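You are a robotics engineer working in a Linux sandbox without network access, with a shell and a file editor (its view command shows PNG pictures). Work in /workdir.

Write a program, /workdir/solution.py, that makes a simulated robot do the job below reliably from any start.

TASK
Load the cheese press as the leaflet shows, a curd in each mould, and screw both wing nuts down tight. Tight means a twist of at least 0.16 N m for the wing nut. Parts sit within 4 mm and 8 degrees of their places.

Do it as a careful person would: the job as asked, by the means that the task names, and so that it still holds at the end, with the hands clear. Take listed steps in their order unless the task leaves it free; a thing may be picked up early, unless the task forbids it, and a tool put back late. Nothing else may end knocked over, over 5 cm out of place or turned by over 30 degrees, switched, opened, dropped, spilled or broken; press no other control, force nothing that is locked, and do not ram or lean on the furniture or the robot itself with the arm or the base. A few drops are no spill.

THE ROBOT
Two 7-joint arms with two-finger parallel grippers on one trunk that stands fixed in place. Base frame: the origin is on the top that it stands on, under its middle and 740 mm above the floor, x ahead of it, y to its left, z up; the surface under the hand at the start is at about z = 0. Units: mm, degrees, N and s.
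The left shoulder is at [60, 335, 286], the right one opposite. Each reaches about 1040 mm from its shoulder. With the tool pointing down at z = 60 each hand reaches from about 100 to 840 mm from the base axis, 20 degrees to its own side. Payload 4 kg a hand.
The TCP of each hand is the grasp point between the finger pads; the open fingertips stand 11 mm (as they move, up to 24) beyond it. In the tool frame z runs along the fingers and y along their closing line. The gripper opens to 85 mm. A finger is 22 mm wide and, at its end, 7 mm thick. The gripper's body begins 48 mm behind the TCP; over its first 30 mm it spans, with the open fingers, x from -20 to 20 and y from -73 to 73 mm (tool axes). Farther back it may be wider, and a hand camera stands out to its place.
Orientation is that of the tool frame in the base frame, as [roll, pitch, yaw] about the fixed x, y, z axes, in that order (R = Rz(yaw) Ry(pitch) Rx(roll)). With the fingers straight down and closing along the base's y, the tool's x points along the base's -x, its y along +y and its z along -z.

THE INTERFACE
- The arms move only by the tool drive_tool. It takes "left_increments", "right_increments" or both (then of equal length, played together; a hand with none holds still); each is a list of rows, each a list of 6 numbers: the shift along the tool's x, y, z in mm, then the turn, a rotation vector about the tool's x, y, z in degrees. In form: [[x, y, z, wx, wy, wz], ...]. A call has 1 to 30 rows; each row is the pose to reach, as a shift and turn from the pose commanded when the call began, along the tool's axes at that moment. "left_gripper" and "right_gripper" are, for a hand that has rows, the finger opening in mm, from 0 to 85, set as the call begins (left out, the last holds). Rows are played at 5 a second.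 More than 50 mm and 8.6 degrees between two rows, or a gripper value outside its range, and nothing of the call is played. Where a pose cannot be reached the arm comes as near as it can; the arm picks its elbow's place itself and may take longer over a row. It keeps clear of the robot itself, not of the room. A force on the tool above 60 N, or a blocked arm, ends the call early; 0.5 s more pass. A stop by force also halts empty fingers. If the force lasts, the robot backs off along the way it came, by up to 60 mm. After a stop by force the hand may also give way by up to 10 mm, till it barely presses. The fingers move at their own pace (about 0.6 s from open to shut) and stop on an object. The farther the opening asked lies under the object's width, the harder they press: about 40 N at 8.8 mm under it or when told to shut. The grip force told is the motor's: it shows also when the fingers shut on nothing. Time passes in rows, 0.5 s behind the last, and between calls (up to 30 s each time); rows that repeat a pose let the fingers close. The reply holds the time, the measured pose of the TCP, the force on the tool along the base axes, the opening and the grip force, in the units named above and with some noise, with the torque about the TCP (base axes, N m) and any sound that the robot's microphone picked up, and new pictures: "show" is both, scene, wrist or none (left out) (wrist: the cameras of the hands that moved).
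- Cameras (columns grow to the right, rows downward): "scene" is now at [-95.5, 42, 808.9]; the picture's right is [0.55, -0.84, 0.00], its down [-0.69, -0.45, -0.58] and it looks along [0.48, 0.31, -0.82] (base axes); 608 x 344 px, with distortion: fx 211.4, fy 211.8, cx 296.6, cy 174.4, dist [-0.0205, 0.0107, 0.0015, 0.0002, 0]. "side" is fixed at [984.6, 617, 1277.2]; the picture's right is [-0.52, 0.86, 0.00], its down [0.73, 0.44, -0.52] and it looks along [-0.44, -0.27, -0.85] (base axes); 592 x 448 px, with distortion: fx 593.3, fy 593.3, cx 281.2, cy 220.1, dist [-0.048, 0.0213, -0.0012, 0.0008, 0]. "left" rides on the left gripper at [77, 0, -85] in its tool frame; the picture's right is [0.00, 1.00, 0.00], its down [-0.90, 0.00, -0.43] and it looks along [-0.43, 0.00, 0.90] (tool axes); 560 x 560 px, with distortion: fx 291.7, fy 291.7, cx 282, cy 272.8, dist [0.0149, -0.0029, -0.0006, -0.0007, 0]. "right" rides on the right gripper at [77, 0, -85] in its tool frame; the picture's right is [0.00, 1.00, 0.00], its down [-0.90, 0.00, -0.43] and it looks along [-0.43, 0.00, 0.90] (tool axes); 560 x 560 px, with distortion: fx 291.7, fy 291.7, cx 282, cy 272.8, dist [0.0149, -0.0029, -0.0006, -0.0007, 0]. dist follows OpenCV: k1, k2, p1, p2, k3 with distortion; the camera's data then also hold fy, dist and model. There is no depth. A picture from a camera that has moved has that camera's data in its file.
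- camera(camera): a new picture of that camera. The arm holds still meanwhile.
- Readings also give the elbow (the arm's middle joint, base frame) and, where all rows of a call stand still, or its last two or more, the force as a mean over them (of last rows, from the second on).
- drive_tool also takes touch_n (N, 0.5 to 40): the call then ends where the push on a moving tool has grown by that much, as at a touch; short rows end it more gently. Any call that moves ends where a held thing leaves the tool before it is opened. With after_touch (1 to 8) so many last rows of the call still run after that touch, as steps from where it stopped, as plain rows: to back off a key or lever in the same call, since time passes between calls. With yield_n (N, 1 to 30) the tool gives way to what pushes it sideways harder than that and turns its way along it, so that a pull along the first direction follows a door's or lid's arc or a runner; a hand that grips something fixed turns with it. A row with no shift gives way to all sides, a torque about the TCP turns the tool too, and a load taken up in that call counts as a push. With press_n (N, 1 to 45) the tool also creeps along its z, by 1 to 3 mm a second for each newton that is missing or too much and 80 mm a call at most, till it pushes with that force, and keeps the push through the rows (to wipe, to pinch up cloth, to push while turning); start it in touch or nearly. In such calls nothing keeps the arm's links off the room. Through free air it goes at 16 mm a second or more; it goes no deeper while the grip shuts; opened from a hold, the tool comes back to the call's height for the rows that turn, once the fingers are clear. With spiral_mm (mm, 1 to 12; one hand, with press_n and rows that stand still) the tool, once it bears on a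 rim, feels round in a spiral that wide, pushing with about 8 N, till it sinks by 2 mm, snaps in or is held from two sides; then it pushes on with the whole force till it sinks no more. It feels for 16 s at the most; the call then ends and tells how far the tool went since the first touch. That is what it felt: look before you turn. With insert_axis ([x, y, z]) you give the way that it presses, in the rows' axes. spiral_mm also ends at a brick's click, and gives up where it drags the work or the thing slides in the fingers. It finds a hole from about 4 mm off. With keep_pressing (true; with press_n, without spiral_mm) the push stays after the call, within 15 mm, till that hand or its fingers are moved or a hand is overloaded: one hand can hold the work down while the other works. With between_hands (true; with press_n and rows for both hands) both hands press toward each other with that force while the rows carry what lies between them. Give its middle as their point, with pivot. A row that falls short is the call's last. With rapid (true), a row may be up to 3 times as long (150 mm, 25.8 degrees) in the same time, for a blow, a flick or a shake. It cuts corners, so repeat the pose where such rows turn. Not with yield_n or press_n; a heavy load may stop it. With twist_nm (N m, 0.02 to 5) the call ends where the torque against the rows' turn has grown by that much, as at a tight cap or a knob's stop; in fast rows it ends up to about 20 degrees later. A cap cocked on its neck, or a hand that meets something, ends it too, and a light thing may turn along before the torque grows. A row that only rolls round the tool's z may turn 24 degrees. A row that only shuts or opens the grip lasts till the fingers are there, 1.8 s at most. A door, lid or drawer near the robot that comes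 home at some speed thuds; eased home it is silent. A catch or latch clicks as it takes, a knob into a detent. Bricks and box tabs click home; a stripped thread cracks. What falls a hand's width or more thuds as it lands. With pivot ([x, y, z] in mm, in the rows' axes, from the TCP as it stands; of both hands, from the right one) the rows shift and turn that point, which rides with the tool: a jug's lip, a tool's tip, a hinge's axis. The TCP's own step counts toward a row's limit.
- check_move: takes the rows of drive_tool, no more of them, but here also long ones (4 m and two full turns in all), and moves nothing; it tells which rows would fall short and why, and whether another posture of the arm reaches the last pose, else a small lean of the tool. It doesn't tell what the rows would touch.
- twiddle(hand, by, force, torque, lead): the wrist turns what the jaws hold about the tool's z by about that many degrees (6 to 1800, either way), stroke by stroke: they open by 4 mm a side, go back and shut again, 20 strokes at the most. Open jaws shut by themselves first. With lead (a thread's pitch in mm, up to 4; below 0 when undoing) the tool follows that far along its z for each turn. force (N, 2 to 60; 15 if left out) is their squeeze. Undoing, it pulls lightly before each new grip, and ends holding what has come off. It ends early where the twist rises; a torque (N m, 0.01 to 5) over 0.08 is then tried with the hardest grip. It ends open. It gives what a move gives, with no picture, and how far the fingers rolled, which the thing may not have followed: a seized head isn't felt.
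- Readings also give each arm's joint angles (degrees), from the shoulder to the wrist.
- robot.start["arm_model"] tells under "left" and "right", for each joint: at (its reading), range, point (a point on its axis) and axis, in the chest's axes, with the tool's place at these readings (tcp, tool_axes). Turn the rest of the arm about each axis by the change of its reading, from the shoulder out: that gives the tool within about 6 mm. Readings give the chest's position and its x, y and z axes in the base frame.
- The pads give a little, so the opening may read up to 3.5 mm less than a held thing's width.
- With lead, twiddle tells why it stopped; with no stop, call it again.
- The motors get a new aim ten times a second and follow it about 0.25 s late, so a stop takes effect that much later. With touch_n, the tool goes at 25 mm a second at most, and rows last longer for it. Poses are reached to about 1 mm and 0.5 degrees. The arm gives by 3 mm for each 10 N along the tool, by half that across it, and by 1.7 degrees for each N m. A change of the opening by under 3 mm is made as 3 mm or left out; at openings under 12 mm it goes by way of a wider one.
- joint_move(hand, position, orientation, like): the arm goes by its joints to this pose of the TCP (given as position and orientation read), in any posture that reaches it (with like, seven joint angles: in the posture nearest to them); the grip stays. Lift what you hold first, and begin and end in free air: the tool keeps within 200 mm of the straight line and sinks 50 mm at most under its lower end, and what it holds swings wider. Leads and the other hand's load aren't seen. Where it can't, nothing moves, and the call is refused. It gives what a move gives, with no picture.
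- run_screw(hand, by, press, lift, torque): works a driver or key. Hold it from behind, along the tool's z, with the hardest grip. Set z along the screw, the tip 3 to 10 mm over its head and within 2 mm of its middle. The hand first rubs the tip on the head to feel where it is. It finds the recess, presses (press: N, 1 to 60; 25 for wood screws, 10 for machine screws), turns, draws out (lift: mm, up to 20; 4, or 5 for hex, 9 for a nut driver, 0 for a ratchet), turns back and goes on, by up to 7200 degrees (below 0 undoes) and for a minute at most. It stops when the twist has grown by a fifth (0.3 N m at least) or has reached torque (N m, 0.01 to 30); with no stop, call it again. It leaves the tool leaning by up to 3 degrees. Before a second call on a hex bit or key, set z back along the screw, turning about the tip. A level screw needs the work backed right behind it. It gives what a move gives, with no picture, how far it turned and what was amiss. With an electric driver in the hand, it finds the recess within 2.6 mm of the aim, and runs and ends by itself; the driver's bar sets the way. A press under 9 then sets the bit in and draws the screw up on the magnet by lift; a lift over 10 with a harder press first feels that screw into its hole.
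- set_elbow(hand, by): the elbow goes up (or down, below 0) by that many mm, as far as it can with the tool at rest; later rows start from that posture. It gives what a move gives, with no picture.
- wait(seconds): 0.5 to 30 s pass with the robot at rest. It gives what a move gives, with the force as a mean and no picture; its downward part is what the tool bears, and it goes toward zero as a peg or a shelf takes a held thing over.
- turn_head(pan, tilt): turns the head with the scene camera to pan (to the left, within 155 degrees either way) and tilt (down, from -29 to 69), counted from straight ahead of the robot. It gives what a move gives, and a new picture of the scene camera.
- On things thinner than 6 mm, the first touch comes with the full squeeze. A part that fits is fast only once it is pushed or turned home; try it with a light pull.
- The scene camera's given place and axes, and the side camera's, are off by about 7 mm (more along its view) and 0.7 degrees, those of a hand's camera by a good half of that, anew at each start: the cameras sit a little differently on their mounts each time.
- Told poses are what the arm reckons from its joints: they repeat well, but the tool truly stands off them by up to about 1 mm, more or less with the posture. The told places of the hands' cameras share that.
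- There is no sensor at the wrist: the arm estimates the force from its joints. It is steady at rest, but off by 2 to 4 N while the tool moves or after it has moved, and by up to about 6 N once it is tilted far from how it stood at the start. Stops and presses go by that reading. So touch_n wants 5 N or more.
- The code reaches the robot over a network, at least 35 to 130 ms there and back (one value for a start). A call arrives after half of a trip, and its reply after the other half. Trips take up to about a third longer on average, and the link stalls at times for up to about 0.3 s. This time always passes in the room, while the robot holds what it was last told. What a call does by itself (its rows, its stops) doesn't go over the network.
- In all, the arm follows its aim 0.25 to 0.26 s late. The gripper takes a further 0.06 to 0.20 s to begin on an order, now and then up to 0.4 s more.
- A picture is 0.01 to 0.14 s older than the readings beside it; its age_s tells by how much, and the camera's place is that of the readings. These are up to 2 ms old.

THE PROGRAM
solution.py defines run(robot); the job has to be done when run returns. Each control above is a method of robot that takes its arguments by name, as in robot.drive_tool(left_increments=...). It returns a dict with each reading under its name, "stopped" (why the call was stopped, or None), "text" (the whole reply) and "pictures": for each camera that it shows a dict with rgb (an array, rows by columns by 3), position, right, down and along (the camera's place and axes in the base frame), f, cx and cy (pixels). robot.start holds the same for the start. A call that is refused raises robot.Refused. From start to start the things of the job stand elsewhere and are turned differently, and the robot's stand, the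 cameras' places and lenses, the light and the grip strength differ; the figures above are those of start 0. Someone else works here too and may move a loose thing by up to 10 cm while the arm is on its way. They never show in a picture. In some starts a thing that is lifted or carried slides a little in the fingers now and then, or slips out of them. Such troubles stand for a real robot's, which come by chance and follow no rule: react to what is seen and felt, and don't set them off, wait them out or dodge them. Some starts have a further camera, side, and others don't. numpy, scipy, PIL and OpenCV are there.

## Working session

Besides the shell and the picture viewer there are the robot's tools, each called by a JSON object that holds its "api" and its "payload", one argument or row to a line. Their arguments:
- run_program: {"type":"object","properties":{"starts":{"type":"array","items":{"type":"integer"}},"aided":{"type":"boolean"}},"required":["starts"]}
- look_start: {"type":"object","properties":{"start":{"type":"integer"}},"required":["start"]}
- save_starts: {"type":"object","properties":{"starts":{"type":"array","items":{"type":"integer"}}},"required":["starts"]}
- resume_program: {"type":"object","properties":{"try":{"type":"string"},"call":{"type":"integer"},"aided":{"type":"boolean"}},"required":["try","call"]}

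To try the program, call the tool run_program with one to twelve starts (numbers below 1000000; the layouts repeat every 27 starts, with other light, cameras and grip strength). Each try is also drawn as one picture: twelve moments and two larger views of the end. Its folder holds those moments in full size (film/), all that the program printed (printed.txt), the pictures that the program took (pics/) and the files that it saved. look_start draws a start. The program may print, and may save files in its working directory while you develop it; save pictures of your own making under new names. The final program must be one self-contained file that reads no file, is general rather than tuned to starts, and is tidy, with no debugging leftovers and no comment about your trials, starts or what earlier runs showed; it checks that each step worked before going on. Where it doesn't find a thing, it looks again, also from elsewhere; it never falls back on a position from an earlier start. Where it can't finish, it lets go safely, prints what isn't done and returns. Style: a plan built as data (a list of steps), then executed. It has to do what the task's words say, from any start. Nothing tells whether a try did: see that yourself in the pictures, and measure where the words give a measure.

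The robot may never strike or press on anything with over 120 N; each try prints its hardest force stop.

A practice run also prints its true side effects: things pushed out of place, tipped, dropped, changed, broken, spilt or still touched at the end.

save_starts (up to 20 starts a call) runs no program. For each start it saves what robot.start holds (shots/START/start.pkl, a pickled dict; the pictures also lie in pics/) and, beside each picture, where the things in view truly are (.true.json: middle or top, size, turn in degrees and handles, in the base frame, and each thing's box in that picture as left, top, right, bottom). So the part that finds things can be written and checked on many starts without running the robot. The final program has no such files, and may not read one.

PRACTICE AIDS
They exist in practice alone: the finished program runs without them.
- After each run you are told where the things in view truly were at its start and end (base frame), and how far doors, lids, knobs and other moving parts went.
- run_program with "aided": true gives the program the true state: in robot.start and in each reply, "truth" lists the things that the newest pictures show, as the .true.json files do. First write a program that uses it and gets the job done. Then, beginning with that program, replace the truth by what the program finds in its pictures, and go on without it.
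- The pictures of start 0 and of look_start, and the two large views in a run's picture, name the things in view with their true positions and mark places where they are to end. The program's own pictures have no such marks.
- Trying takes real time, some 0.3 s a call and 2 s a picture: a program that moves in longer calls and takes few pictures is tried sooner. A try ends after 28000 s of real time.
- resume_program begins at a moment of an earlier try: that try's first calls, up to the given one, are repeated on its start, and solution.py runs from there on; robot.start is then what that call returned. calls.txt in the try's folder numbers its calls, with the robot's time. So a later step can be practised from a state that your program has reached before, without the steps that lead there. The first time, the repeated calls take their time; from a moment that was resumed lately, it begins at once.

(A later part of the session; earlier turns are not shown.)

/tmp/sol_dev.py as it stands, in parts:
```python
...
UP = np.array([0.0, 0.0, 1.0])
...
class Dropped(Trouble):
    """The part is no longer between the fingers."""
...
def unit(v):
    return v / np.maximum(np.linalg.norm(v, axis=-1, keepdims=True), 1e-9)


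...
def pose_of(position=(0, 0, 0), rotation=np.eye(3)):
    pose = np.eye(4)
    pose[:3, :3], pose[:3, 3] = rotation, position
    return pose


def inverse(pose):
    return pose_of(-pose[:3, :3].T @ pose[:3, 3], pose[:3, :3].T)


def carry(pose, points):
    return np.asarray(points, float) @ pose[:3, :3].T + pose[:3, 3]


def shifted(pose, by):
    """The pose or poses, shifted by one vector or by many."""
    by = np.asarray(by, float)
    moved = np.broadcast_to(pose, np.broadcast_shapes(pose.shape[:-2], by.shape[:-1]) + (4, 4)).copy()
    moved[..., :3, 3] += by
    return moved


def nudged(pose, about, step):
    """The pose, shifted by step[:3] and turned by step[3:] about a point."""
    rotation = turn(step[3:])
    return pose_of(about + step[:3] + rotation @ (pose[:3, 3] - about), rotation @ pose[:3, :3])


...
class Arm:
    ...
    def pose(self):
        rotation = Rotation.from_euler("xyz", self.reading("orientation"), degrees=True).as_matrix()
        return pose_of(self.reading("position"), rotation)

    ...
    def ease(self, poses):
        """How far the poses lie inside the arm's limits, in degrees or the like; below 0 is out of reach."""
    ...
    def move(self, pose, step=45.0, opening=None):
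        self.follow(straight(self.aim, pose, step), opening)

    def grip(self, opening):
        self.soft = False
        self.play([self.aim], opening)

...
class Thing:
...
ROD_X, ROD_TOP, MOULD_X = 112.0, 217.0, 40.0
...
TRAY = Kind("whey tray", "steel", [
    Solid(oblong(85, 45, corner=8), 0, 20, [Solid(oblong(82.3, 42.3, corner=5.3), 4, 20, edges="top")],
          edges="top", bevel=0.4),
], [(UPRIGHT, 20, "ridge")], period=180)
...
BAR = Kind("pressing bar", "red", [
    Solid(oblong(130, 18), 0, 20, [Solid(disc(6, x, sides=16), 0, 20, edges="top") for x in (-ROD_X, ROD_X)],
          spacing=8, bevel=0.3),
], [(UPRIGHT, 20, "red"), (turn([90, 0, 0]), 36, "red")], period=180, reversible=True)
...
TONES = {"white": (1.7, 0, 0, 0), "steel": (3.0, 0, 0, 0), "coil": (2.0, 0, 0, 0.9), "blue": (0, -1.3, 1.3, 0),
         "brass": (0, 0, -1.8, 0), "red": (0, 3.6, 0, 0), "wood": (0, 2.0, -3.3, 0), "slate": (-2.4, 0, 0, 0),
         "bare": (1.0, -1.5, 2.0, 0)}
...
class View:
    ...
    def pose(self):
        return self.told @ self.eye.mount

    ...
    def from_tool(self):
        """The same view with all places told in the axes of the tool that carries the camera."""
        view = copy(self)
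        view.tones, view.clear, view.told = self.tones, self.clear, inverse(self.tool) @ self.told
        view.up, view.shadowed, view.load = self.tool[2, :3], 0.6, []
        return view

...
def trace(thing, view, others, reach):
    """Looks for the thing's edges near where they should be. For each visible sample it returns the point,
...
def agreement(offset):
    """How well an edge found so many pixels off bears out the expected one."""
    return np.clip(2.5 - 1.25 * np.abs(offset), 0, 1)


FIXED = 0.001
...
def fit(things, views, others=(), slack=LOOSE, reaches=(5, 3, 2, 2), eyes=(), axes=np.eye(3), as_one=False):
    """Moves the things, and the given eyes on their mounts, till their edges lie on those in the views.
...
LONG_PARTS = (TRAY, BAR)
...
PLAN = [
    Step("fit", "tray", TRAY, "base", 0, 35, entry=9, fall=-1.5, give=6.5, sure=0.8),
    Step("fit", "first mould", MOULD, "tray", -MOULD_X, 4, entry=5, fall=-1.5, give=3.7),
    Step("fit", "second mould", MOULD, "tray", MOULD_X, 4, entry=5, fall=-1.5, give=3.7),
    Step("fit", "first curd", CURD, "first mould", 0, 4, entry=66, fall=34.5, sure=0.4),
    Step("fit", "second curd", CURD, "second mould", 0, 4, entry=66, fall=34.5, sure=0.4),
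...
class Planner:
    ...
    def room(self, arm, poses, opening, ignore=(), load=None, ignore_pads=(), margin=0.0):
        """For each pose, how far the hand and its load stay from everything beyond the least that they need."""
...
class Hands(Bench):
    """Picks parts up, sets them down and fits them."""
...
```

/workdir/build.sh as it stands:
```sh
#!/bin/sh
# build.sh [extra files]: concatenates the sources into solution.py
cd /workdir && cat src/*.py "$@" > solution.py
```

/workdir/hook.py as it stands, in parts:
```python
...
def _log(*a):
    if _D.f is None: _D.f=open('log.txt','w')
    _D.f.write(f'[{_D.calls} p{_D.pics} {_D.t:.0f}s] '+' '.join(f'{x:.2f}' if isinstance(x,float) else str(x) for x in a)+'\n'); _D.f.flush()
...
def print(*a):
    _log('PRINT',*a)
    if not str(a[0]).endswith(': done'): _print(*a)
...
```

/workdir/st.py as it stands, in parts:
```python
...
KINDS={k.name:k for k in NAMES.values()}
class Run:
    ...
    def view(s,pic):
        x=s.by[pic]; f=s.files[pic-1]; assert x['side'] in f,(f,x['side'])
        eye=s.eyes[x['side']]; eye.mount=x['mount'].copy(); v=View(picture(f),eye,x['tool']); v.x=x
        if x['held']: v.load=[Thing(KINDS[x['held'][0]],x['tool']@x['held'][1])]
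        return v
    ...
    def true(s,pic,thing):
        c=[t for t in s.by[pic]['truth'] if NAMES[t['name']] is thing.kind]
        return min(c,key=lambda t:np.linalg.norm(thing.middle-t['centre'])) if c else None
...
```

```bash
cd /workdir && cat > drop4.py <<'E'

del PLAN[8:]
_hit=set(); _rng=np.random.default_rng()
_appr=Hands.approach
def _ap(self,grasp):
    g=_appr(self,grasp); k=g.part.kind
    if k in LONG_PARTS and k not in _hit:
        _hit.add(k)
        for _ in range(8*(_rng.uniform()<.6)):
            d=_rng.choice([-1,1])*_rng.uniform(22,60)*g.part.pose[:3,0]
            way=np.array([shifted(g.pose,d*s+h*UP) for s,h in((1,0),(1,10),(1,g.depth),(.5,g.depth))])
            if g.arm.ease(way).min()>0 and self.planner.room(g.arm,way,g.opening,ignore_pads=[g.part]).min()>0:
                _log(' INJECT along',d); g.part.pose=shifted(g.part.pose,d); g=replace(g,pose=way[0]); g.arm.move(way[2],20); break
    return g
Hands.approach=_ap
_aim=Hands.take_aim
def _ta(self,step,goal,moves):
    goal=_aim(self,step,goal,moves)
    if step.kind is BAR and 'aim' not in _hit:
        _hit.add('aim'); u=_rng.uniform(); bar=goal@self.grasp.held; s=_rng.choice([-1,1])
        if u<.35:
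            _log(' INJECT twist'); return nudged(goal,carry(bar,[s*ROD_X,0,0]),np.r_[0,0,0,0,0,2.2])
        goal=shifted(goal,s*(_rng.uniform(25,50) if u<.75 else 9)*bar[:3,0]); _log(' INJECT on rods',u)
        self.working.move(shifted(goal,step.over*UP),15)
        if u<.75: return goal
        self.working.move(shifted(goal,(step.over-20)*UP),10); self.working.grip(self.grasp.hold.width+14); self.working.move(shifted(goal,step.over*UP+15*UP),10); raise Dropped('injected')
    return goal
Hands.take_aim=_ta
E
cat >> hook.py <<'E'
_lu=lined_up
def lined_up(t,v,o):
    p=_lu(t,v,o)
    if not o: _log(' lined',t.kind.name,float((inverse(t.pose)@p)[0,3]))
    return p
E
./build.sh hook.py drop4.py && python -c "import solution" && echo ok
```

```text
ok
```

{"api": "run_program", "payload": {
  "starts": [170,171,172,173,174,175,176,177],
  "aided": true
}}

```text
start 170: the program ran to its end; ended at 827 s after 456 calls; force stops 0; side effects: none; picture: runs/055_start170/film.png
truly, at the start (base frame, mm): cheese press base middle [292.0, 203.0, 109.0], turned -96.0 degrees; whey tray middle [220.0, 533.0, 10.0], turned 9.0 degrees; pressing bar middle [208.0, -101.0, 10.0], turned -90.0 degrees; cheese mould middle [624.0, 488.0, 35.0], turned 84.0 degrees; fresh curd middle [453.0, 273.0, 27.0], turned 155.0 degrees; cheese follower middle [575.0, 247.0, 22.0], turned 58.0 degrees; coil spring middle [340.0, -272.0, 20.0], turned 164.0 degrees; thick washer middle [401.0, -241.0, 4.0], turned -29.0 degrees; cheese mould middle [506.0, 673.0, 35.0], turned -72.0 degrees; fresh curd middle [429.0, 190.0, 27.0], turned -101.0 degrees; cheese follower middle [383.0, 417.0, 22.0], turned -85.0 degrees; coil spring middle [59.0, 92.0, 20.0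], turned 49.0 degrees; thick washer middle [85.0, 202.0, 4.0], turned 114.0 degrees; wing nut middle [155.0, 177.0, 10.0], turned -59.0 degrees; wing nut middle [373.0, -158.0, 10.0], turned 121.0 degrees; leaflet middle [570.0, -107.0, 133.0], turned -96.0 degrees
truly, at the end (base frame, mm): cheese press base middle [292.0, 203.0, 109.0], turned -96.0 degrees; whey tray middle [292.0, 202.0, 45.0], turned -96.0 degrees; pressing bar middle [293.0, 212.0, 227.0], turned -96.0 degrees; cheese mould middle [296.0, 242.0, 74.0], turned 44.0 degrees; fresh curd middle [287.0, 163.0, 70.0], turned 123.0 degrees; cheese follower middle [297.0, 242.0, 119.0], turned 44.0 degrees; coil spring middle [340.0, -272.0, 20.0], turned 164.0 degrees; thick washer middle [401.0, -241.0, 4.0], turned -29.0 degrees; cheese mould middle [287.0, 163.0, 74.0], turned -143.0 degrees; fresh curd middle [296.0, 243.0, 70.0], turned -89.0 degrees; cheese follower middle [287.0, 163.0, 119.0], turned -154.0 degrees; coil spring middle [59.0, 92.0, 20.0], turned 49.0 degrees; thick washer middle [85.0, 202.0, 4.0], turned 114.0 degrees; wing nut middle [155.0, 177.0, 10.0], turned -59.0 degrees; wing nut middle [373.0, -158.0, 10.0], turned 121.0 degrees; slate board middle [496.0, 494.0, 4.0], turned -95.0 degrees
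fit the tray: the fingers did not get the right hold of it
fit the second mould: the fingers did not get the right hold of it
fit the bar: injected
Stopped: the pressing bar was not found. Not done: fit the bar.

start 171: the program ran to its end; ended at 659 s after 396 calls; force stops 0; side effects: none; picture: runs/055_start171/film.png
truly, at the start (base frame, mm): cheese press base middle [261.0, -180.0, 109.0], turned -93.0 degrees; whey tray middle [214.0, 102.0, 10.0], turned 102.0 degrees; pressing bar middle [355.0, -496.0, 10.0], turned -78.0 degrees; cheese mould middle [173.0, 306.0, 35.0], turned 170.0 degrees; fresh curd middle [526.0, 261.0, 35.0], turned -170.0 degrees; cheese follower middle [532.0, 42.0, 22.0], turned -2.0 degrees; coil spring middle [413.0, -129.0, 20.0], turned -16.0 degrees; thick washer middle [609.0, -525.0, 4.0], turned -94.0 degrees; cheese mould middle [386.0, 207.0, 35.0], turned -108.0 degrees; fresh curd middle [323.0, 368.0, 27.0], turned -141.0 degrees; cheese follower middle [491.0, -62.0, 22.0], turned -76.0 degrees; coil spring middle [542.0, -597.0, 20.0], turned -157.0 degrees; thick washer middle [499.0, -535.0, 9.0], turned 95.0 degrees; wing nut middle [213.0, -426.0, 10.0], turned 144.0 degrees; wing nut middle [518.0, -291.0, 10.0], turned -141.0 degrees; peg board middle [446.0, -437.0, 12.0], turned -81.0 degrees
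truly, at the end (base frame, mm): cheese press base middle [262.0, -178.0, 109.0], turned -92.0 degrees; whey tray middle [261.0, -179.0, 45.0], turned 88.0 degrees; pressing bar middle [261.0, -178.0, 151.0], turned 88.0 degrees; cheese mould middle [264.0, -138.0, 74.0], turned 132.0 degrees; fresh curd middle [262.0, -218.0, 70.0], turned 125.0 degrees; cheese follower middle [264.0, -138.0, 119.0], turned 5.0 degrees; coil spring middle [413.0, -129.0, 20.0], turned -16.0 degrees; thick washer middle [609.0, -525.0, 4.0], turned -94.0 degrees; cheese mould middle [261.0, -218.0, 74.0], turned -153.0 degrees; fresh curd middle [265.0, -137.0, 70.0], turned 144.0 degrees; cheese follower middle [261.0, -218.0, 119.0], turned -104.0 degrees; coil spring middle [542.0, -597.0, 20.0], turned -157.0 degrees; thick washer middle [500.0, -535.0, 9.0], turned 96.0 degrees; wing nut middle [213.0, -426.0, 10.0], turned 144.0 degrees; wing nut middle [518.0, -291.0, 10.0], turned -141.0 degrees; peg board middle [446.0, -437.0, 12.0], turned -81.0 degrees
fit the tray: the fingers did not get the right hold of it
fit the bar: stopped in row 9 (right hand): the held thing left the tool; the commanded pose is now the measured one
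The press is loaded and both wing nuts are tight.

start 172: the program ran to its end; ended at 706 s after 428 calls; force stops 0; side effects: none; picture: runs/055_start172/film.png
truly, at the start (base frame, mm): cheese press base middle [326.0, -154.0, 109.0], turned -76.0 degrees; whey tray middle [161.0, 142.0, 10.0], turned 33.0 degrees; pressing bar middle [224.0, -598.0, 10.0], turned 69.0 degrees; cheese mould middle [381.0, 167.0, 35.0], turned -79.0 degrees; fresh curd middle [598.0, 146.0, 27.0], turned 0.0 degrees; cheese follower middle [352.0, 78.0, 22.0], turned -63.0 degrees; coil spring middle [503.0, -24.0, 20.0], turned 134.0 degrees; thick washer middle [182.0, -329.0, 4.0], turned 13.0 degrees; cheese mould middle [111.0, -111.0, 35.0], turned -20.0 degrees; fresh curd middle [482.0, -111.0, 27.0], turned -167.0 degrees; cheese follower middle [616.0, -21.0, 22.0], turned -74.0 degrees; coil spring middle [386.0, -538.0, 28.0], turned 140.0 degrees; thick washer middle [453.0, -359.0, 4.0], turned 151.0 degrees; wing nut middle [447.0, -575.0, 10.0], turned 79.0 degrees; wing nut middle [384.0, -657.0, 10.0], turned 58.0 degrees; slate board middle [475.0, 108.0, 4.0], turned -89.0 degrees
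truly, at the end (base frame, mm): cheese press base middle [326.0, -154.0, 109.0], turned -76.0 degrees; whey tray middle [326.0, -154.0, 45.0], turned 104.0 degrees; pressing bar middle [326.0, -154.0, 151.0], turned 104.0 degrees; cheese mould middle [336.0, -193.0, 74.0], turned -105.0 degrees; fresh curd middle [317.0, -115.0, 70.0], turned -39.0 degrees; cheese follower middle [336.0, -193.0, 119.0], turned -93.0 degrees; coil spring middle [503.0, -24.0, 20.0], turned 134.0 degrees; thick washer middle [182.0, -329.0, 4.0], turned 13.0 degrees; cheese mould middle [317.0, -115.0, 74.0], turned -117.0 degrees; fresh curd middle [337.0, -192.0, 70.0], turned -173.0 degrees; cheese follower middle [317.0, -114.0, 119.0], turned -101.0 degrees; coil spring middle [386.0, -538.0, 28.0], turned 140.0 degrees; thick washer middle [453.0, -359.0, 4.0], turned 151.0 degrees; wing nut middle [447.0, -575.0, 10.0], turned 79.0 degrees; wing nut middle [384.0, -657.0, 10.0], turned 58.0 degrees; peg board middle [358.0, -456.0, 12.0], turned -81.0 degrees
fit the tray: the fingers did not get the right hold of it
fit the bar: the fingers did not get the right hold of it
fit the bar: injected
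The press is loaded and both wing nuts are tight.

start 173: the program ran to its end; ended at 1024 s after 578 calls; force stops 0; side effects: none; picture: runs/055_start173/film.png
truly, at the start (base frame, mm): cheese press base middle [525.0, -132.0, 109.0], turned -108.0 degrees; whey tray middle [246.0, -74.0, 10.0], turned -13.0 degrees; pressing bar middle [815.0, -207.0, 10.0], turned -16.0 degrees; cheese mould middle [45.0, 133.0, 35.0], turned 28.0 degrees; fresh curd middle [535.0, 99.0, 27.0], turned 170.0 degrees; cheese follower middle [247.0, 44.0, 22.0], turned 163.0 degrees; coil spring middle [666.0, -21.0, 20.0], turned -45.0 degrees; thick washer middle [761.0, -104.0, 12.0], turned 29.0 degrees; cheese mould middle [86.0, -49.0, 35.0], turned -9.0 degrees; fresh curd middle [312.0, -262.0, 27.0], turned -74.0 degrees; cheese follower middle [457.0, 115.0, 22.0], turned 37.0 degrees; coil spring middle [813.0, 1.0, 20.0], turned 48.0 degrees; thick washer middle [652.0, -241.0, 4.0], turned 137.0 degrees; wing nut middle [786.0, -338.0, 10.0], turned -178.0 degrees; wing nut middle [957.0, -110.0, 10.0], turned 103.0 degrees; slate board middle [240.0, 135.0, 4.0], turned -12.0 degrees
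truly, at the end (base frame, mm): cheese press base middle [525.0, -132.0, 109.0], turned -108.0 degrees; whey tray middle [526.0, -131.0, 45.0], turned -108.0 degrees; pressing bar middle [525.0, -131.0, 151.0], turned 71.0 degrees; cheese mould middle [513.0, -169.0, 74.0], turned -167.0 degrees; fresh curd middle [538.0, -95.0, 70.0], turned 145.0 degrees; cheese follower middle [538.0, -94.0, 119.0], turned 127.0 degrees; coil spring middle [666.0, -21.0, 20.0], turned -45.0 degrees; thick washer middle [761.0, -104.0, 12.0], turned 29.0 degrees; cheese mould middle [538.0, -94.0, 74.0], turned -53.0 degrees; fresh curd middle [513.0, -168.0, 70.0], turned -56.0 degrees; cheese follower middle [513.0, -169.0, 119.0], turned 9.0 degrees; coil spring middle [813.0, 1.0, 20.0], turned 48.0 degrees; thick washer middle [652.0, -241.0, 4.0], turned 137.0 degrees; wing nut middle [786.0, -338.0, 10.0], turned -178.0 degrees; wing nut middle [957.0, -110.0, 10.0], turned 103.0 degrees
fit the tray: the fingers did not get the right hold of it
fit the first mould: stopped in row 13 (left hand): the held thing left the tool; the commanded pose is now the measured one
fit the second mould: it lies otherwise than was thought
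fit the bar: it does not sit at its place
fit the bar: stopped in row 4 (right hand): the held thing left the tool; the commanded pose is now the measured one
The press is loaded and both wing nuts are tight.

start 174: the program ran to its end; ended at 695 s after 404 calls; force stops 0; side effects: none; picture: runs/055_start174/film.png
truly, at the start (base frame, mm): cheese press base middle [309.0, 162.0, 109.0], turned -107.0 degrees; whey tray middle [282.0, 474.0, 10.0], turned 2.0 degrees; pressing bar middle [77.0, -137.0, 10.0], turned 81.0 degrees; cheese mould middle [485.0, 599.0, 35.0], turned 174.0 degrees; fresh curd middle [592.0, 549.0, 27.0], turned 59.0 degrees; cheese follower middle [493.0, 212.0, 22.0], turned -156.0 degrees; coil spring middle [479.0, 119.0, 20.0], turned -138.0 degrees; thick washer middle [131.0, 121.0, 4.0], turned -173.0 degrees; cheese mould middle [363.0, 639.0, 35.0], turned -131.0 degrees; fresh curd middle [630.0, 333.0, 27.0], turned -84.0 degrees; cheese follower middle [592.0, 240.0, 22.0], turned -4.0 degrees; coil spring middle [169.0, -92.0, 28.0], turned 147.0 degrees; thick washer middle [308.0, -223.0, 4.0], turned 28.0 degrees; wing nut middle [404.0, -15.0, 10.0], turned 72.0 degrees; wing nut middle [341.0, -151.0, 10.0], turned 86.0 degrees; leaflet middle [503.0, -218.0, 133.0], turned -106.0 degrees
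truly, at the end (base frame, mm): cheese press base middle [309.0, 162.0, 109.0], turned -107.0 degrees; whey tray middle [309.0, 162.0, 45.0], turned -107.0 degrees; pressing bar middle [309.0, 161.0, 151.0], turned 73.0 degrees; cheese mould middle [321.0, 201.0, 74.0], turned 115.0 degrees; fresh curd middle [298.0, 125.0, 70.0], turned -7.0 degrees; cheese follower middle [321.0, 201.0, 119.0], turned -168.0 degrees; coil spring middle [479.0, 119.0, 20.0], turned -138.0 degrees; thick washer middle [131.0, 121.0, 4.0], turned -173.0 degrees; cheese mould middle [297.0, 124.0, 74.0], turned 141.0 degrees; fresh curd middle [320.0, 200.0, 70.0], turned -113.0 degrees; cheese follower middle [297.0, 124.0, 119.0], turned -29.0 degrees; coil spring middle [170.0, -92.0, 28.0], turned 147.0 degrees; thick washer middle [308.0, -223.0, 4.0], turned 28.0 degrees; wing nut middle [404.0, -15.0, 10.0], turned 72.0 degrees; wing nut middle [341.0, -151.0, 10.0], turned 86.0 degrees; slate board middle [518.0, 420.0, 4.0], turned -103.0 degrees
fit the tray: the fingers did not get the right hold of it
fit the bar: stopped in row 10 (left hand): the held thing left the tool; the commanded pose is now the measured one
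fit the bar: injected
The press is loaded and both wing nuts are tight.

start 175: the program ran to its end; ended at 872 s after 501 calls; force stops 0; side effects: none; picture: runs/055_start175/film.png
truly, at the start (base frame, mm): cheese press base middle [317.0, 182.0, 109.0], turned -87.0 degrees; whey tray middle [145.0, 515.0, 10.0], turned 164.0 degrees; pressing bar middle [273.0, -132.0, 10.0], turned -88.0 degrees; cheese mould middle [360.0, 522.0, 35.0], turned -93.0 degrees; fresh curd middle [471.0, 214.0, 27.0], turned -26.0 degrees; cheese follower middle [213.0, 394.0, 22.0], turned -131.0 degrees; coil spring middle [452.0, 125.0, 20.0], turned -38.0 degrees; thick washer middle [469.0, -195.0, 4.0], turned 97.0 degrees; cheese mould middle [508.0, 331.0, 35.0], turned -136.0 degrees; fresh curd middle [359.0, 403.0, 27.0], turned 48.0 degrees; cheese follower middle [156.0, 99.0, 22.0], turned -72.0 degrees; coil spring middle [455.0, 69.0, 20.0], turned -66.0 degrees; thick washer middle [192.0, -124.0, 4.0], turned 27.0 degrees; wing nut middle [84.0, -10.0, 10.0], turned 95.0 degrees; wing nut middle [422.0, -144.0, 10.0], turned -5.0 degrees; peg board middle [341.0, -131.0, 12.0], turned -88.0 degrees
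truly, at the end (base frame, mm): cheese press base middle [322.0, 438.0, 109.0], turned -67.0 degrees; whey tray middle [323.0, 437.0, 45.0], turned 113.0 degrees; pressing bar middle [322.0, 437.0, 151.0], turned -67.0 degrees; cheese mould middle [308.0, 475.0, 74.0], turned -147.0 degrees; fresh curd middle [338.0, 399.0, 70.0], turned -28.0 degrees; cheese follower middle [308.0, 475.0, 119.0], turned -111.0 degrees; coil spring middle [481.0, 134.0, 9.0], turned -67.0 degrees; thick washer middle [469.0, -195.0, 4.0], turned 97.0 degrees; cheese mould middle [339.0, 400.0, 74.0], turned -150.0 degrees; fresh curd middle [308.0, 476.0, 70.0], turned 33.0 degrees; cheese follower middle [339.0, 400.0, 119.0], turned -52.0 degrees; coil spring middle [455.0, 69.0, 20.0], turned -66.0 degrees; thick washer middle [192.0, -124.0, 4.0], turned 27.0 degrees; wing nut middle [84.0, -10.0, 10.0], turned 95.0 degrees; wing nut middle [422.0, -144.0, 10.0], turned -5.0 degrees; slate board middle [464.0, 478.0, 4.0], turned -88.0 degrees
fit the first follower: the follower is not where it was
fit the second follower: it slipped out of the fingers
fit the bar: the press base is not where it was
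fit the bar: the pressing bar is not where it was
The press is loaded and both wing nuts are tight.

start 176: the program ran to its end; ended at 774 s after 436 calls; force stops 0; side effects: none; picture: runs/055_start176/film.png
truly, at the start (base frame, mm): cheese press base middle [265.0, -132.0, 109.0], turned -79.0 degrees; whey tray middle [86.0, 164.0, 10.0], turned 23.0 degrees; pressing bar middle [228.0, -554.0, 10.0], turned -100.0 degrees; cheese mould middle [218.0, 344.0, 35.0], turned -67.0 degrees; fresh curd middle [344.0, 308.0, 27.0], turned 95.0 degrees; cheese follower middle [497.0, -98.0, 22.0], turned 158.0 degrees; coil spring middle [297.0, -309.0, 20.0], turned -87.0 degrees; thick washer middle [433.0, -440.0, 4.0], turned 11.0 degrees; cheese mould middle [498.0, 23.0, 35.0], turned 23.0 degrees; fresh curd middle [291.0, 110.0, 27.0], turned -101.0 degrees; cheese follower middle [95.0, -63.0, 22.0], turned 72.0 degrees; coil spring middle [506.0, -602.0, 20.0], turned -84.0 degrees; thick washer middle [325.0, -537.0, 8.0], turned 129.0 degrees; wing nut middle [444.0, -525.0, 10.0], turned 108.0 degrees; wing nut middle [464.0, -362.0, 10.0], turned -118.0 degrees; slate board middle [372.0, 168.0, 4.0], turned -79.0 degrees
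truly, at the end (base frame, mm): cheese press base middle [265.0, -132.0, 109.0], turned -79.0 degrees; whey tray middle [265.0, -132.0, 45.0], turned 101.0 degrees; pressing bar middle [266.0, -133.0, 151.0], turned -79.0 degrees; cheese mould middle [256.0, -92.0, 74.0], turned -71.0 degrees; fresh curd middle [257.0, -92.0, 70.0], turned 101.0 degrees; cheese follower middle [272.0, -171.0, 119.0], turned 135.0 degrees; coil spring middle [297.0, -309.0, 20.0], turned -87.0 degrees; thick washer middle [433.0, -440.0, 4.0], turned 11.0 degrees; cheese mould middle [272.0, -170.0, 74.0], turned -4.0 degrees; fresh curd middle [273.0, -169.0, 70.0], turned -130.0 degrees; cheese follower middle [256.0, -92.0, 119.0], turned 53.0 degrees; coil spring middle [506.0, -602.0, 20.0], turned -84.0 degrees; thick washer middle [325.0, -537.0, 8.0], turned 129.0 degrees; wing nut middle [444.0, -525.0, 10.0], turned 108.0 degrees; wing nut middle [464.0, -362.0, 10.0], turned -118.0 degrees; peg board middle [350.0, -453.0, 12.0], turned -79.0 degrees
fit the tray: the fingers did not get the right hold of it
fit the bar: it does not sit at its place
The press is loaded and both wing nuts are tight.

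start 177: the program ran to its end; ended at 522 s after 331 calls; force stops 0; side effects: none; picture: runs/055_start177/film.png
truly, at the start (base frame, mm): cheese press base middle [333.0, -115.0, 109.0], turned -84.0 degrees; whey tray middle [118.0, 147.0, 10.0], turned 93.0 degrees; pressing bar middle [304.0, -446.0, 10.0], turned 110.0 degrees; cheese mould middle [256.0, 321.0, 35.0], turned 8.0 degrees; fresh curd middle [467.0, 390.0, 27.0], turned -104.0 degrees; cheese follower middle [453.0, -6.0, 22.0], turned 84.0 degrees; coil spring middle [458.0, -344.0, 20.0], turned 8.0 degrees; thick washer middle [173.0, -444.0, 4.0], turned 75.0 degrees; cheese mould middle [358.0, 140.0, 35.0], turned -115.0 degrees; fresh curd middle [612.0, 57.0, 27.0], turned -44.0 degrees; cheese follower middle [477.0, -84.0, 22.0], turned -109.0 degrees; coil spring middle [509.0, -194.0, 20.0], turned -113.0 degrees; thick washer middle [418.0, -535.0, 11.0], turned -42.0 degrees; wing nut middle [166.0, -197.0, 10.0], turned 106.0 degrees; wing nut middle [520.0, -408.0, 10.0], turned -19.0 degrees; leaflet middle [671.0, -344.0, 133.0], turned -83.0 degrees
truly, at the end (base frame, mm): cheese press base middle [328.0, -133.0, 109.0], turned -81.0 degrees; whey tray middle [328.0, -134.0, 45.0], turned 99.0 degrees; pressing bar middle [328.0, -134.0, 151.0], turned 99.0 degrees; cheese mould middle [320.0, -94.0, 74.0], turned -5.0 degrees; cheese follower middle [321.0, -94.0, 119.0], turned 71.0 degrees; coil spring middle [458.0, -344.0, 20.0], turned 8.0 degrees; thick washer middle [173.0, -444.0, 4.0], turned 75.0 degrees; cheese mould middle [333.0, -172.0, 74.0], turned -140.0 degrees; fresh curd middle [334.0, -171.0, 70.0], turned -76.0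 degrees; cheese follower middle [333.0, -172.0, 119.0], turned -123.0 degrees; coil spring middle [509.0, -194.0, 20.0], turned -113.0 degrees; thick washer middle [418.0, -535.0, 11.0], turned -42.0 degrees; wing nut middle [166.0, -197.0, 10.0], turned 106.0 degrees; wing nut middle [520.0, -408.0, 10.0], turned -19.0 degrees; peg board middle [399.0, -429.0, 12.0], turned -83.0 degrees
fit the second curd: the curd is not where it was
The press is loaded and both wing nuts are tight.
```

```bash
cd /workdir && grep -h "lined\|INJECT" runs/055_*/log.txt | cut -d']' -f2- | tr '\n' ';'; echo; for s in 175 170 177; do echo == $s; awk '/fit the bar/{p=1} p' runs/055_start$s/log.txt | cut -c1-165 | head -$([ $s = 175 ] && echo 42 || echo 24); done
```

```text
  INJECT along [29.6  4.7 -0. ];  lined whey tray -29.56;  lined whey tray -0.45;  lined pressing bar 0.08;  INJECT on rods 0.78;  INJECT along [-11.8  54.3   0. ];  lined whey tray -54.83;  lined whey tray -0.06;  lined pressing bar 0.06;  lined pressing bar 0.14;  INJECT twist;  INJECT along [-41.4 -26.7  -0. ];  lined whey tray 50.19;  lined whey tray -0.15;  INJECT along [12.6 33.7  0. ];  lined pressing bar -37.25;  lined pressing bar 0.74;  INJECT on rods 0.86;  lined pressing bar 0.22;  INJECT along [ 49.5 -11.6   0. ];  lined whey tray 40.82;  lined whey tray 0.09;  INJECT along [-33.5   9.4   0. ];  lined pressing bar 0.05;  INJECT on rods 0.66;  lined pressing bar -0.00;  lined pressing bar -0.20;  INJECT along [-48.7  -1.7   0. ];  lined whey tray 48.29;  lined whey tray 0.05;  lined pressing bar 0.00;  lined pressing bar 0.00;  INJECT on rods 0.89;  lined pressing bar -0.00;  lined whey tray 0.42;  INJECT along [  1.5 -51.   -0. ];  lined pressing bar 0.37;  lined pressing bar 0.54;  INJECT on rods 0.39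;  INJECT along [-46.7 -20.3   0. ];  lined whey tray 54.21;  lined whey tray -0.40;  INJECT along [ -7.7 -43.6  -0. ];  lined pressing bar -0.12;  INJECT on rods 0.73;  lined pressing bar -0.31;  lined whey tray 0.05;  lined pressing bar 5.36;  INJECT on rods 0.39;
== 175
[320 p62 525s] ===== fit the bar
[320 p62 525s] plan left [ 273.6 -132.3   10. ] tilt 0 hl [-88.2  -0. ] final hl [-86.9   0. ] 0.72
[330 p63 550s]  refine pressing bar 0.81 [-0.4 -1.2  0. ] tilt 0.00 err [ 0.2 -1.5  0. ] ttilt 0 dyaw -0.3
[332 p64 552s]  refine pressing bar 0.75 [-0.1 -0.   0. ] tilt 0.00 err [ 0.  -1.7  0. ] ttilt 0 dyaw -0.3
[333 p64 554s]  INJECT along [  1.5 -51.   -0. ]
[343 p65 563s]  lined pressing bar 0.37
[343 p65 563s]  picked w 36.00 F 23.30 strain 15.40
[348 p66 572s]  hold 0.14 0.17 0.19 0.17 d [ 0.   0.3 -0. ] rot [-0.  -0.2  0. ] err [ -3.3 -38.6  28.7] ttilt 36 dyaw 6.7
[348 p66 572s]  press False 0.06/0.06 0.27/0.29 press base d [0. 0.] err [   5.6 -254.6    0. ] ttilt 0 dyaw -13.9
[348 p66 572s] PRINT fit the bar: the press base is not where it was
[352 p66 581s]   stop stopped in row 6 (left hand): the force on the tool changed by as much z [44.1, 350.1]
[353 p66 582s]   stop stopped in row 3 (left hand): the force on the tool changed by as much z [44.1, 350.1]
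[353 p66 582s]  lower {} 18.36 F [1.3, 0.0, -0.5]
[369 p69 613s]  search spring 3 160 (array([484.4, 132.5,   5.5]), 89, np.float64(0.43), np.float64(0.84), 'err [ 3.4 -1.5 -3.5] ttilt 90')
[369 p69 613s]  search press base 3 160 None
[385 p74 630s]  search press base 8 330 None
[429 p93 706s]  search press base 27 900 (array([315.5, 456. , 108.5]), 0, np.float64(0.82), 0.33, 'err [ 0.5 -0.   0. ] ttilt 0 dyaw 0.4')
[429 p93 706s] ===== fit the bar
[429 p93 706s] plan left [510.  239.9  10. ] tilt 0 hl [120.3   0. ] final hl [110.4   0. ] 0.51
[434 p94 718s]  refine pressing bar 0.28 [-0.8 -0.5  0. ] tilt 0.00 err [ 15.2 -26.6 -19. ] ttilt 9 dyaw 1.0
[434 p94 718s] PRINT fit the bar: the pressing bar is not where it was
[447 p97 735s]  search pressing bar 3 160 (array([495.1, 265.4,  30.6]), 8, np.float64(0.83), np.float64(0.68), 'err [ 1.1 -0.6  1.6] ttilt 9 dyaw 0.2')
[447 p97 735s] ===== fit the bar
[447 p97 735s] plan left [495.1 265.4  30.6] tilt 8 hl [-59.8  -8.4] final hl [-69.6  -0. ] 0.54
[450 p98 768s]  refine pressing bar 0.79 [ 0.1 -0.4  0. ] tilt 8.46 err [ 1.2 -1.1  1.6] ttilt 9 dyaw 0.2
[452 p99 770s]  refine pressing bar 0.79 [-0.2 -0.   0. ] tilt 8.46 err [ 1.1 -1.1  1.6] ttilt 9 dyaw 0.2
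[459 p100 778s]  lined pressing bar 0.54
[459 p100 778s]  picked w 36.00 F 23.10 strain 2.05
[464 p101 786s]  hold 0.77 0.78 0.83 0.77 d [-0.   0.6 -0. ] rot [-0.   0.3 -0. ] err [ 0.6 -0.5  2.1] ttilt 0 dyaw -0.4
[464 p101 786s]  press True 0.88/0.88 0.88/0.88 press base d [0.7 0.3] err [1.2 0.2 0. ] ttilt 0 dyaw 0.4
[464 p101 786s]  INJECT on rods 0.39
[467 p101 794s]   stop stopped in row 16 (left hand): the force on the tool changed by as muc z [211.2, 349.8]
[468 p101 795s]   stop stopped in row 5 (left hand): the force on the tool changed by as much z [210.2, 349.8]
[468 p101 795s]  lower {'slowly': 10} 24.96 F [2.2, 0.6, 0.2]
[470 p101 803s]   stop stopped in row 6 (left hand): the force on the tool changed by as much z [208.6, 349.8]
[470 p101 803s]  lower {'slowly': 5} 23.36 F [0.8, 0.1, 0.9]
[472 p101 812s]   stop stopped in row 6 (left hand): the force on the tool changed by as much z [206.8, 349.8]
[472 p101 812s]  lower {'slowly': 5} 21.56 F [2.1, 0.1, 1.2]
[472 p101 812s]  OFFER failed
[474 p102 815s]  hold 0.22 0.35 0.27 0.40 d [-1.2  0.2 -0.2] rot [  0.  -21.1   0. ] err [-1.   3.2 -2. ] ttilt 27 dyaw 0.1
[474 p102 815s]  press True 0.87/1.64 0.85/1.63 press base d [0.4 0.1] err [1.5 0.3 0. ] ttilt 0 dyaw 0.5
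[476 p103 817s]  hold 0.13 0.28 0.25 0.59 d [-0.7  0.6 -0.3] rot [ -0.  -12.5   0. ] err [-1.9  2.1 -2.9] ttilt 16 dyaw 0.5
== 170
[310 p60 491s] ===== fit the bar
[310 p60 491s] plan left [ 206.9 -102.8   10. ] tilt 0 hl [-90.1  -0. ] final hl [-96.5   0. ] 0.54
[315 p61 500s]  refine pressing bar 0.81 [0.1 0.7 0. ] tilt 0.00 err [-1.  -1.1  0. ] ttilt 0 dyaw -0.1
[317 p62 502s]  refine pressing bar 0.75 [-0.1  0.3  0. ] tilt 0.00 err [-1.  -0.8  0. ] ttilt 0 dyaw -0.1
[324 p63 509s]  lined pressing bar 0.08
[324 p63 509s]  picked w 36.00 F 38.40 strain 19.90
[329 p64 517s]  hold 0.77 0.75 0.82 0.74 d [ 0.   0.8 -0. ] rot [ 0.   0.6 -0. ] err [-0.9 -0.9 -0. ] ttilt 0 dyaw -0.4
[329 p64 517s]  press True 0.85/0.85 0.85/0.85 press base d [-0.4  0.1] err [-0.4 -1.5  0. ] ttilt 0 dyaw -0.4
[329 p64 517s]  INJECT on rods 0.78
[333 p64 522s] PRINT fit the bar: injected
[334 p64 524s] ===== fit the bar
[350 p67 552s]  search pressing bar 3 160 (array([292.9, 211.1, 228.5]), 1, np.float64(0.68), np.float64(0.47), 'err [-0.1 -0.9  1.5] ttilt 0 dyaw -0.8')
[366 p72 594s]  search pressing bar 8 330 None
[409 p90 697s]  search pressing bar 26 900 None
[455 p111 795s]  search pressing bar 47 900 None
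[455 p111 795s] PRINT Stopped: the pressing bar was not found. Not done: fit the bar.
[456 p111 827s] END cpu 339.71
== 177
[275 p58 426s] ===== fit the bar
[275 p58 426s] plan right [ 303.8 -446.6   10. ] tilt 0 hl [-70.2 -12. ] final hl [-84.1 -12. ] 1.56
[282 p59 442s]  refine pressing bar 0.78 [ 0.3 -1.1  0. ] tilt 0.00 err [ 0.1 -1.7  0. ] ttilt 0 dyaw -0.3
[284 p60 443s]  refine pressing bar 0.74 [-0.2  0.4  0. ] tilt 0.00 err [-0.1 -1.4  0. ] ttilt 0 dyaw -0.3
[294 p61 452s]  lined pressing bar 5.36
[294 p61 452s]  picked w 35.90 F 31.70 strain 7.33
[299 p62 461s]  hold 0.60 0.77 0.72 0.52 d [-0.3  0.2 -1.5] rot [ 0.  -0.2  0. ] err [ 0.7 -1.5  0.7] ttilt 0 dyaw -0.1
[299 p62 461s]  press True 0.80/0.80 0.81/0.81 press base d [-1.  -0.1] err [-0.  1.  0.] ttilt 0 dyaw -0.2
[299 p62 461s]  INJECT on rods 0.39
[305 p62 471s]   stop stopped in row 16 (right hand): the force on the tool changed by as mu z [350.4, 209.5]
[306 p62 472s]   stop stopped in row 4 (right hand): the force on the tool changed by as muc z [350.4, 209.9]
[306 p62 472s]  lower {'slowly': 10} 24.39 F [0.1, -0.6, -2.5]
[308 p62 480s]   stop stopped in row 6 (right hand): the force on the tool changed by as muc z [350.4, 207.5]
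[308 p62 480s]  lower {'slowly': 5} 21.99 F [-1.6, -3.2, 0.2]
[310 p62 488s]   stop stopped in row 6 (right hand): the force on the tool changed by as muc z [350.4, 206.7]
[310 p62 488s]  lower {'slowly': 5} 21.19 F [-0.7, -1.7, 1.8]
[310 p62 488s]  OFFER failed
[312 p63 492s]  hold 0.15 0.15 0.11 0.24 d [-1.3 -0.1  0. ] rot [  0.  -21.5  -0. ] err [-0.1  1.   0.2] ttilt 28 dyaw -0.1
[312 p63 492s]  press True 0.88/1.63 0.88/1.63 press base d [0.2 0.2] err [0.2 1.1 0. ] ttilt 0 dyaw -0.1
[314 p64 493s]  hold 0.14 0.44 0.64 0.69 d [-0.9  0.3 -0.2] rot [ -0. -11.   0.] err [-0.5  2.6 -0.1] ttilt 14 dyaw 0.1
[314 p64 493s]  press True 0.49/0.94 0.60/1.18 press base d [-2.5 -4.2] err [-1.3  3.9  0. ] ttilt 3 dyaw 0.4
[316 p65 495s]  hold 0.33 0.55 0.54 0.67 d [-0.4 -0.1 -0.2] rot [-0.  -6.6  0. ] err [-0.4  2.2 -0.2] ttilt 8 dyaw 0.4
[316 p65 495s]  press True 0.41/0.72 0.79/1.54 press base d [ -2.2 -15. ] err [ 0.5 -0.   0. ] ttilt 0 dyaw 0.2
[322 p65 504s]   stop stopped in row 18 (right hand): the force on the tool changed by as mu z [350.4, 200.4]
```

```bash
cd /workdir && cat > lw6.py <<'E'
from st import *
C=[]
for r in sorted(glob.glob('runs/05[5-9]*/states.pkl')):
    R=Run(r[:-11])
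    for x in R.S:
        if x['by'][0]=='held_off_centre':
            v=R.view(x['pic']); load=Thing(KINDS[x['held'][0]],x['held'][1]); w=Thing(load.kind,v.tool@load.pose); t=R.true(x['pic'],w)
            C.append((r[9:-11],x['pic'],load,v,(np.array(t['centre'])-w.middle)@w.pose[:3,:3]))
if __name__=='__main__':
    ims=[]
    for r,p,load,v,e in C:
        print(r,p,load.kind.name,e,(inverse(load.pose)@lined_up(load,[v.from_tool()],()))[0,3].round(1))
        if abs(e[0])>10 and (load.kind is BAR): ims.append(cv2.resize(v.rgb[...,::-1],(336,336),interpolation=cv2.INTER_AREA))
    cv2.imwrite('/tmp/m.png',np.hstack(ims))
E
python lw6.py | cut -c6-
```

```text
170 22 whey tray [-30.45   0.31  -0.91] -29.6
170 28 whey tray [-1.31 -0.06  0.7 ] -0.5
170 63 pressing bar [ 1.   -0.35 -0.35] 0.1
171 27 whey tray [-56.19  -0.48  -1.11] -54.8
171 33 whey tray [-0.66 -0.2   0.03] -0.1
171 63 pressing bar [-0.1   0.29  0.04] 0.1
171 69 pressing bar [0.25 0.2  0.21] 0.1
172 26 whey tray [49.96 -1.22 -0.76] 50.2
172 32 whey tray [ 1.15 -1.1   0.56] -0.1
172 63 pressing bar [-36.08   0.27   0.11] -37.3
172 68 pressing bar [ 0.97  0.35 -0.16] 0.7
172 75 pressing bar [-0.8  -0.7  -1.06] 0.2
173 20 whey tray [52.96  0.02 -1.02] 40.8
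173 26 whey tray [ 1.35 -0.35  0.03] 0.1
173 67 pressing bar [-33.9   -0.35  -0.08] 0.0
173 90 pressing bar [-1.65  0.33  0.14] -0.0
173 96 pressing bar [-1.79  0.45 -0.15] -0.2
174 21 whey tray [48.59  0.74 -0.54] 48.3
174 27 whey tray [ 0.1   0.82 -0.25] 0.1
174 58 pressing bar [ 0.11  0.06 -0.66] 0.0
174 64 pressing bar [-0.25 -0.86 -0.06] 0.0
174 71 pressing bar [-0.21  0.09 -0.35] -0.0
175 23 whey tray [0.74 0.58 0.13] 0.4
175 65 pressing bar [51.22 -0.12  0.34] 0.4
175 100 pressing bar [ 1.51  0.45 -2.17] 0.5
176 20 whey tray [48.95  0.18 -0.74] 54.2
176 25 whey tray [-1.91  0.34  0.21] -0.4
176 58 pressing bar [44.4  -0.56 -0.43] -0.1
176 76 pressing bar [ 0.08 -0.12  0.04] -0.3
177 27 whey tray [ 0.13  0.67 -0.04] 0.0
177 61 pressing bar [ 1.76 -0.18  0.46] 5.4
```

View /tmp/m.png

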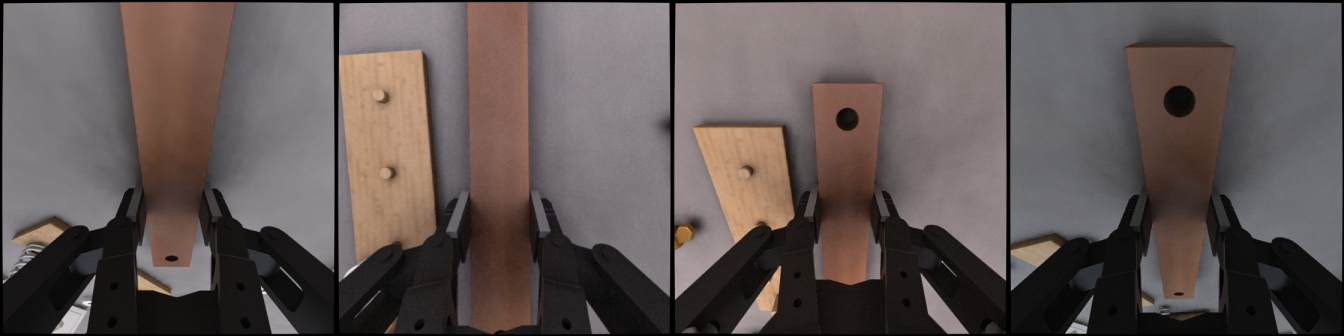

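```bash
cd /workdir && cat > lw7.py <<'E'
from lw6 import *
S.TONES['bored']=(1.0,3.6,0,0)
def scan(thing,view,paints,reaches,tol):
    out=[]; kinds=[replace(thing.kind,paint=p) for p in paints]
    for ahead in range(-108,109,6):
        seen=Thing(kinds[0],thing.pose@pose_of([ahead,0,0]))
        fit([seen],[view],(),(3,.3,*[FIXED]*4),reaches,axes=thing.pose[:3,:3]); a=[];n=0
        for k in kinds:
            tr=trace(Thing(k,seen.pose),view,(),2*tol)
            if tr:
                _,rate,off,s,trust=tr; w=trust*(np.abs(unit(rate)@seen.pose[:3,0])>.3); a.append(w*s*agreement(off/tol)); n=w.sum()
        out.append(((inverse(thing.pose)@seen.pose)[0,3],np.max(a,0).sum() if a else 0,n))
    return np.array(out)
for paints,reaches,tol in((['steel'],(10,5,3),1),(['steel'],(10,5,3),2),(['bored'],(10,5,3),2),(['steel','red'],(10,5,3),2)):
    print(paints,reaches,tol)
    for k in (BAR,TRAY) if paints==['steel'] else (BAR,):
        g=[]
        for r,p,load,v,e in C:
            if load.kind is k:
                o=scan(load,v.from_tool(),paints,reaches,tol); net=o[:,1]-.35*o[:,2]; z=np.abs(o[:,0])<=10
                t=np.abs(o[:,0]-e[0]).argmin()
                g.append((abs(e[0])>10,net[~z].max()-net[18],o[t,1]/max(o[t,2],1) if o[t,2]>4 else np.nan,o[net.argmax(),0]-e[0]))
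        g=np.array(g); m=g[:,0]>0; print(' ',k.name[-4:],'moved',g[m,1].round(1),'err',g[m,3].round(),'still max',np.sort(g[~m,1])[-3:].round(1),'share',np.nanpercentile(g[:,2],[0,25,50]))
E
python lw7.py
```

```text
['steel'] (10, 5, 3) 1
   bar moved [10.3  3.5 18.3 11.8] err [-1.  4. -0. -1.] still max [-1.4 -1.   0.7] share [0.04 0.7  0.76]
  tray moved [26.7 24.9 13.8 26.3 28.9 22.2] err [ 1.  1.  0. -2. -0.  1.] still max [-2.  -1.8  0.8] share [0.31 0.52 0.71]
['steel'] (10, 5, 3) 2
   bar moved [10.   3.2 18.9 12.5] err [-1.  4. -0. -1.] still max [-1.4  0.1  1.2] share [0.14 0.71 0.8 ]
  tray moved [31.1 31.4 13.8 32.8 33.9 32.7] err [ 1.  1.  0. -2. -0.  1.] still max [-19.9 -17.6  -7.8] share [0.62 0.93 0.97]
['bored'] (10, 5, 3) 2
   bar moved [15.7  3.5 16.5 17.6] err [ 2.  4. -1. -1.] still max [-1.8 -1.3  0.8] share [0.29 0.81 0.9 ]
['steel', 'red'] (10, 5, 3) 2
   bar moved [15.   3.1 18.8 19.4] err [-1.  4. -0. -1.] still max [-2.3 -1.2  1.2] share [0.17 1.   1.  ]
```

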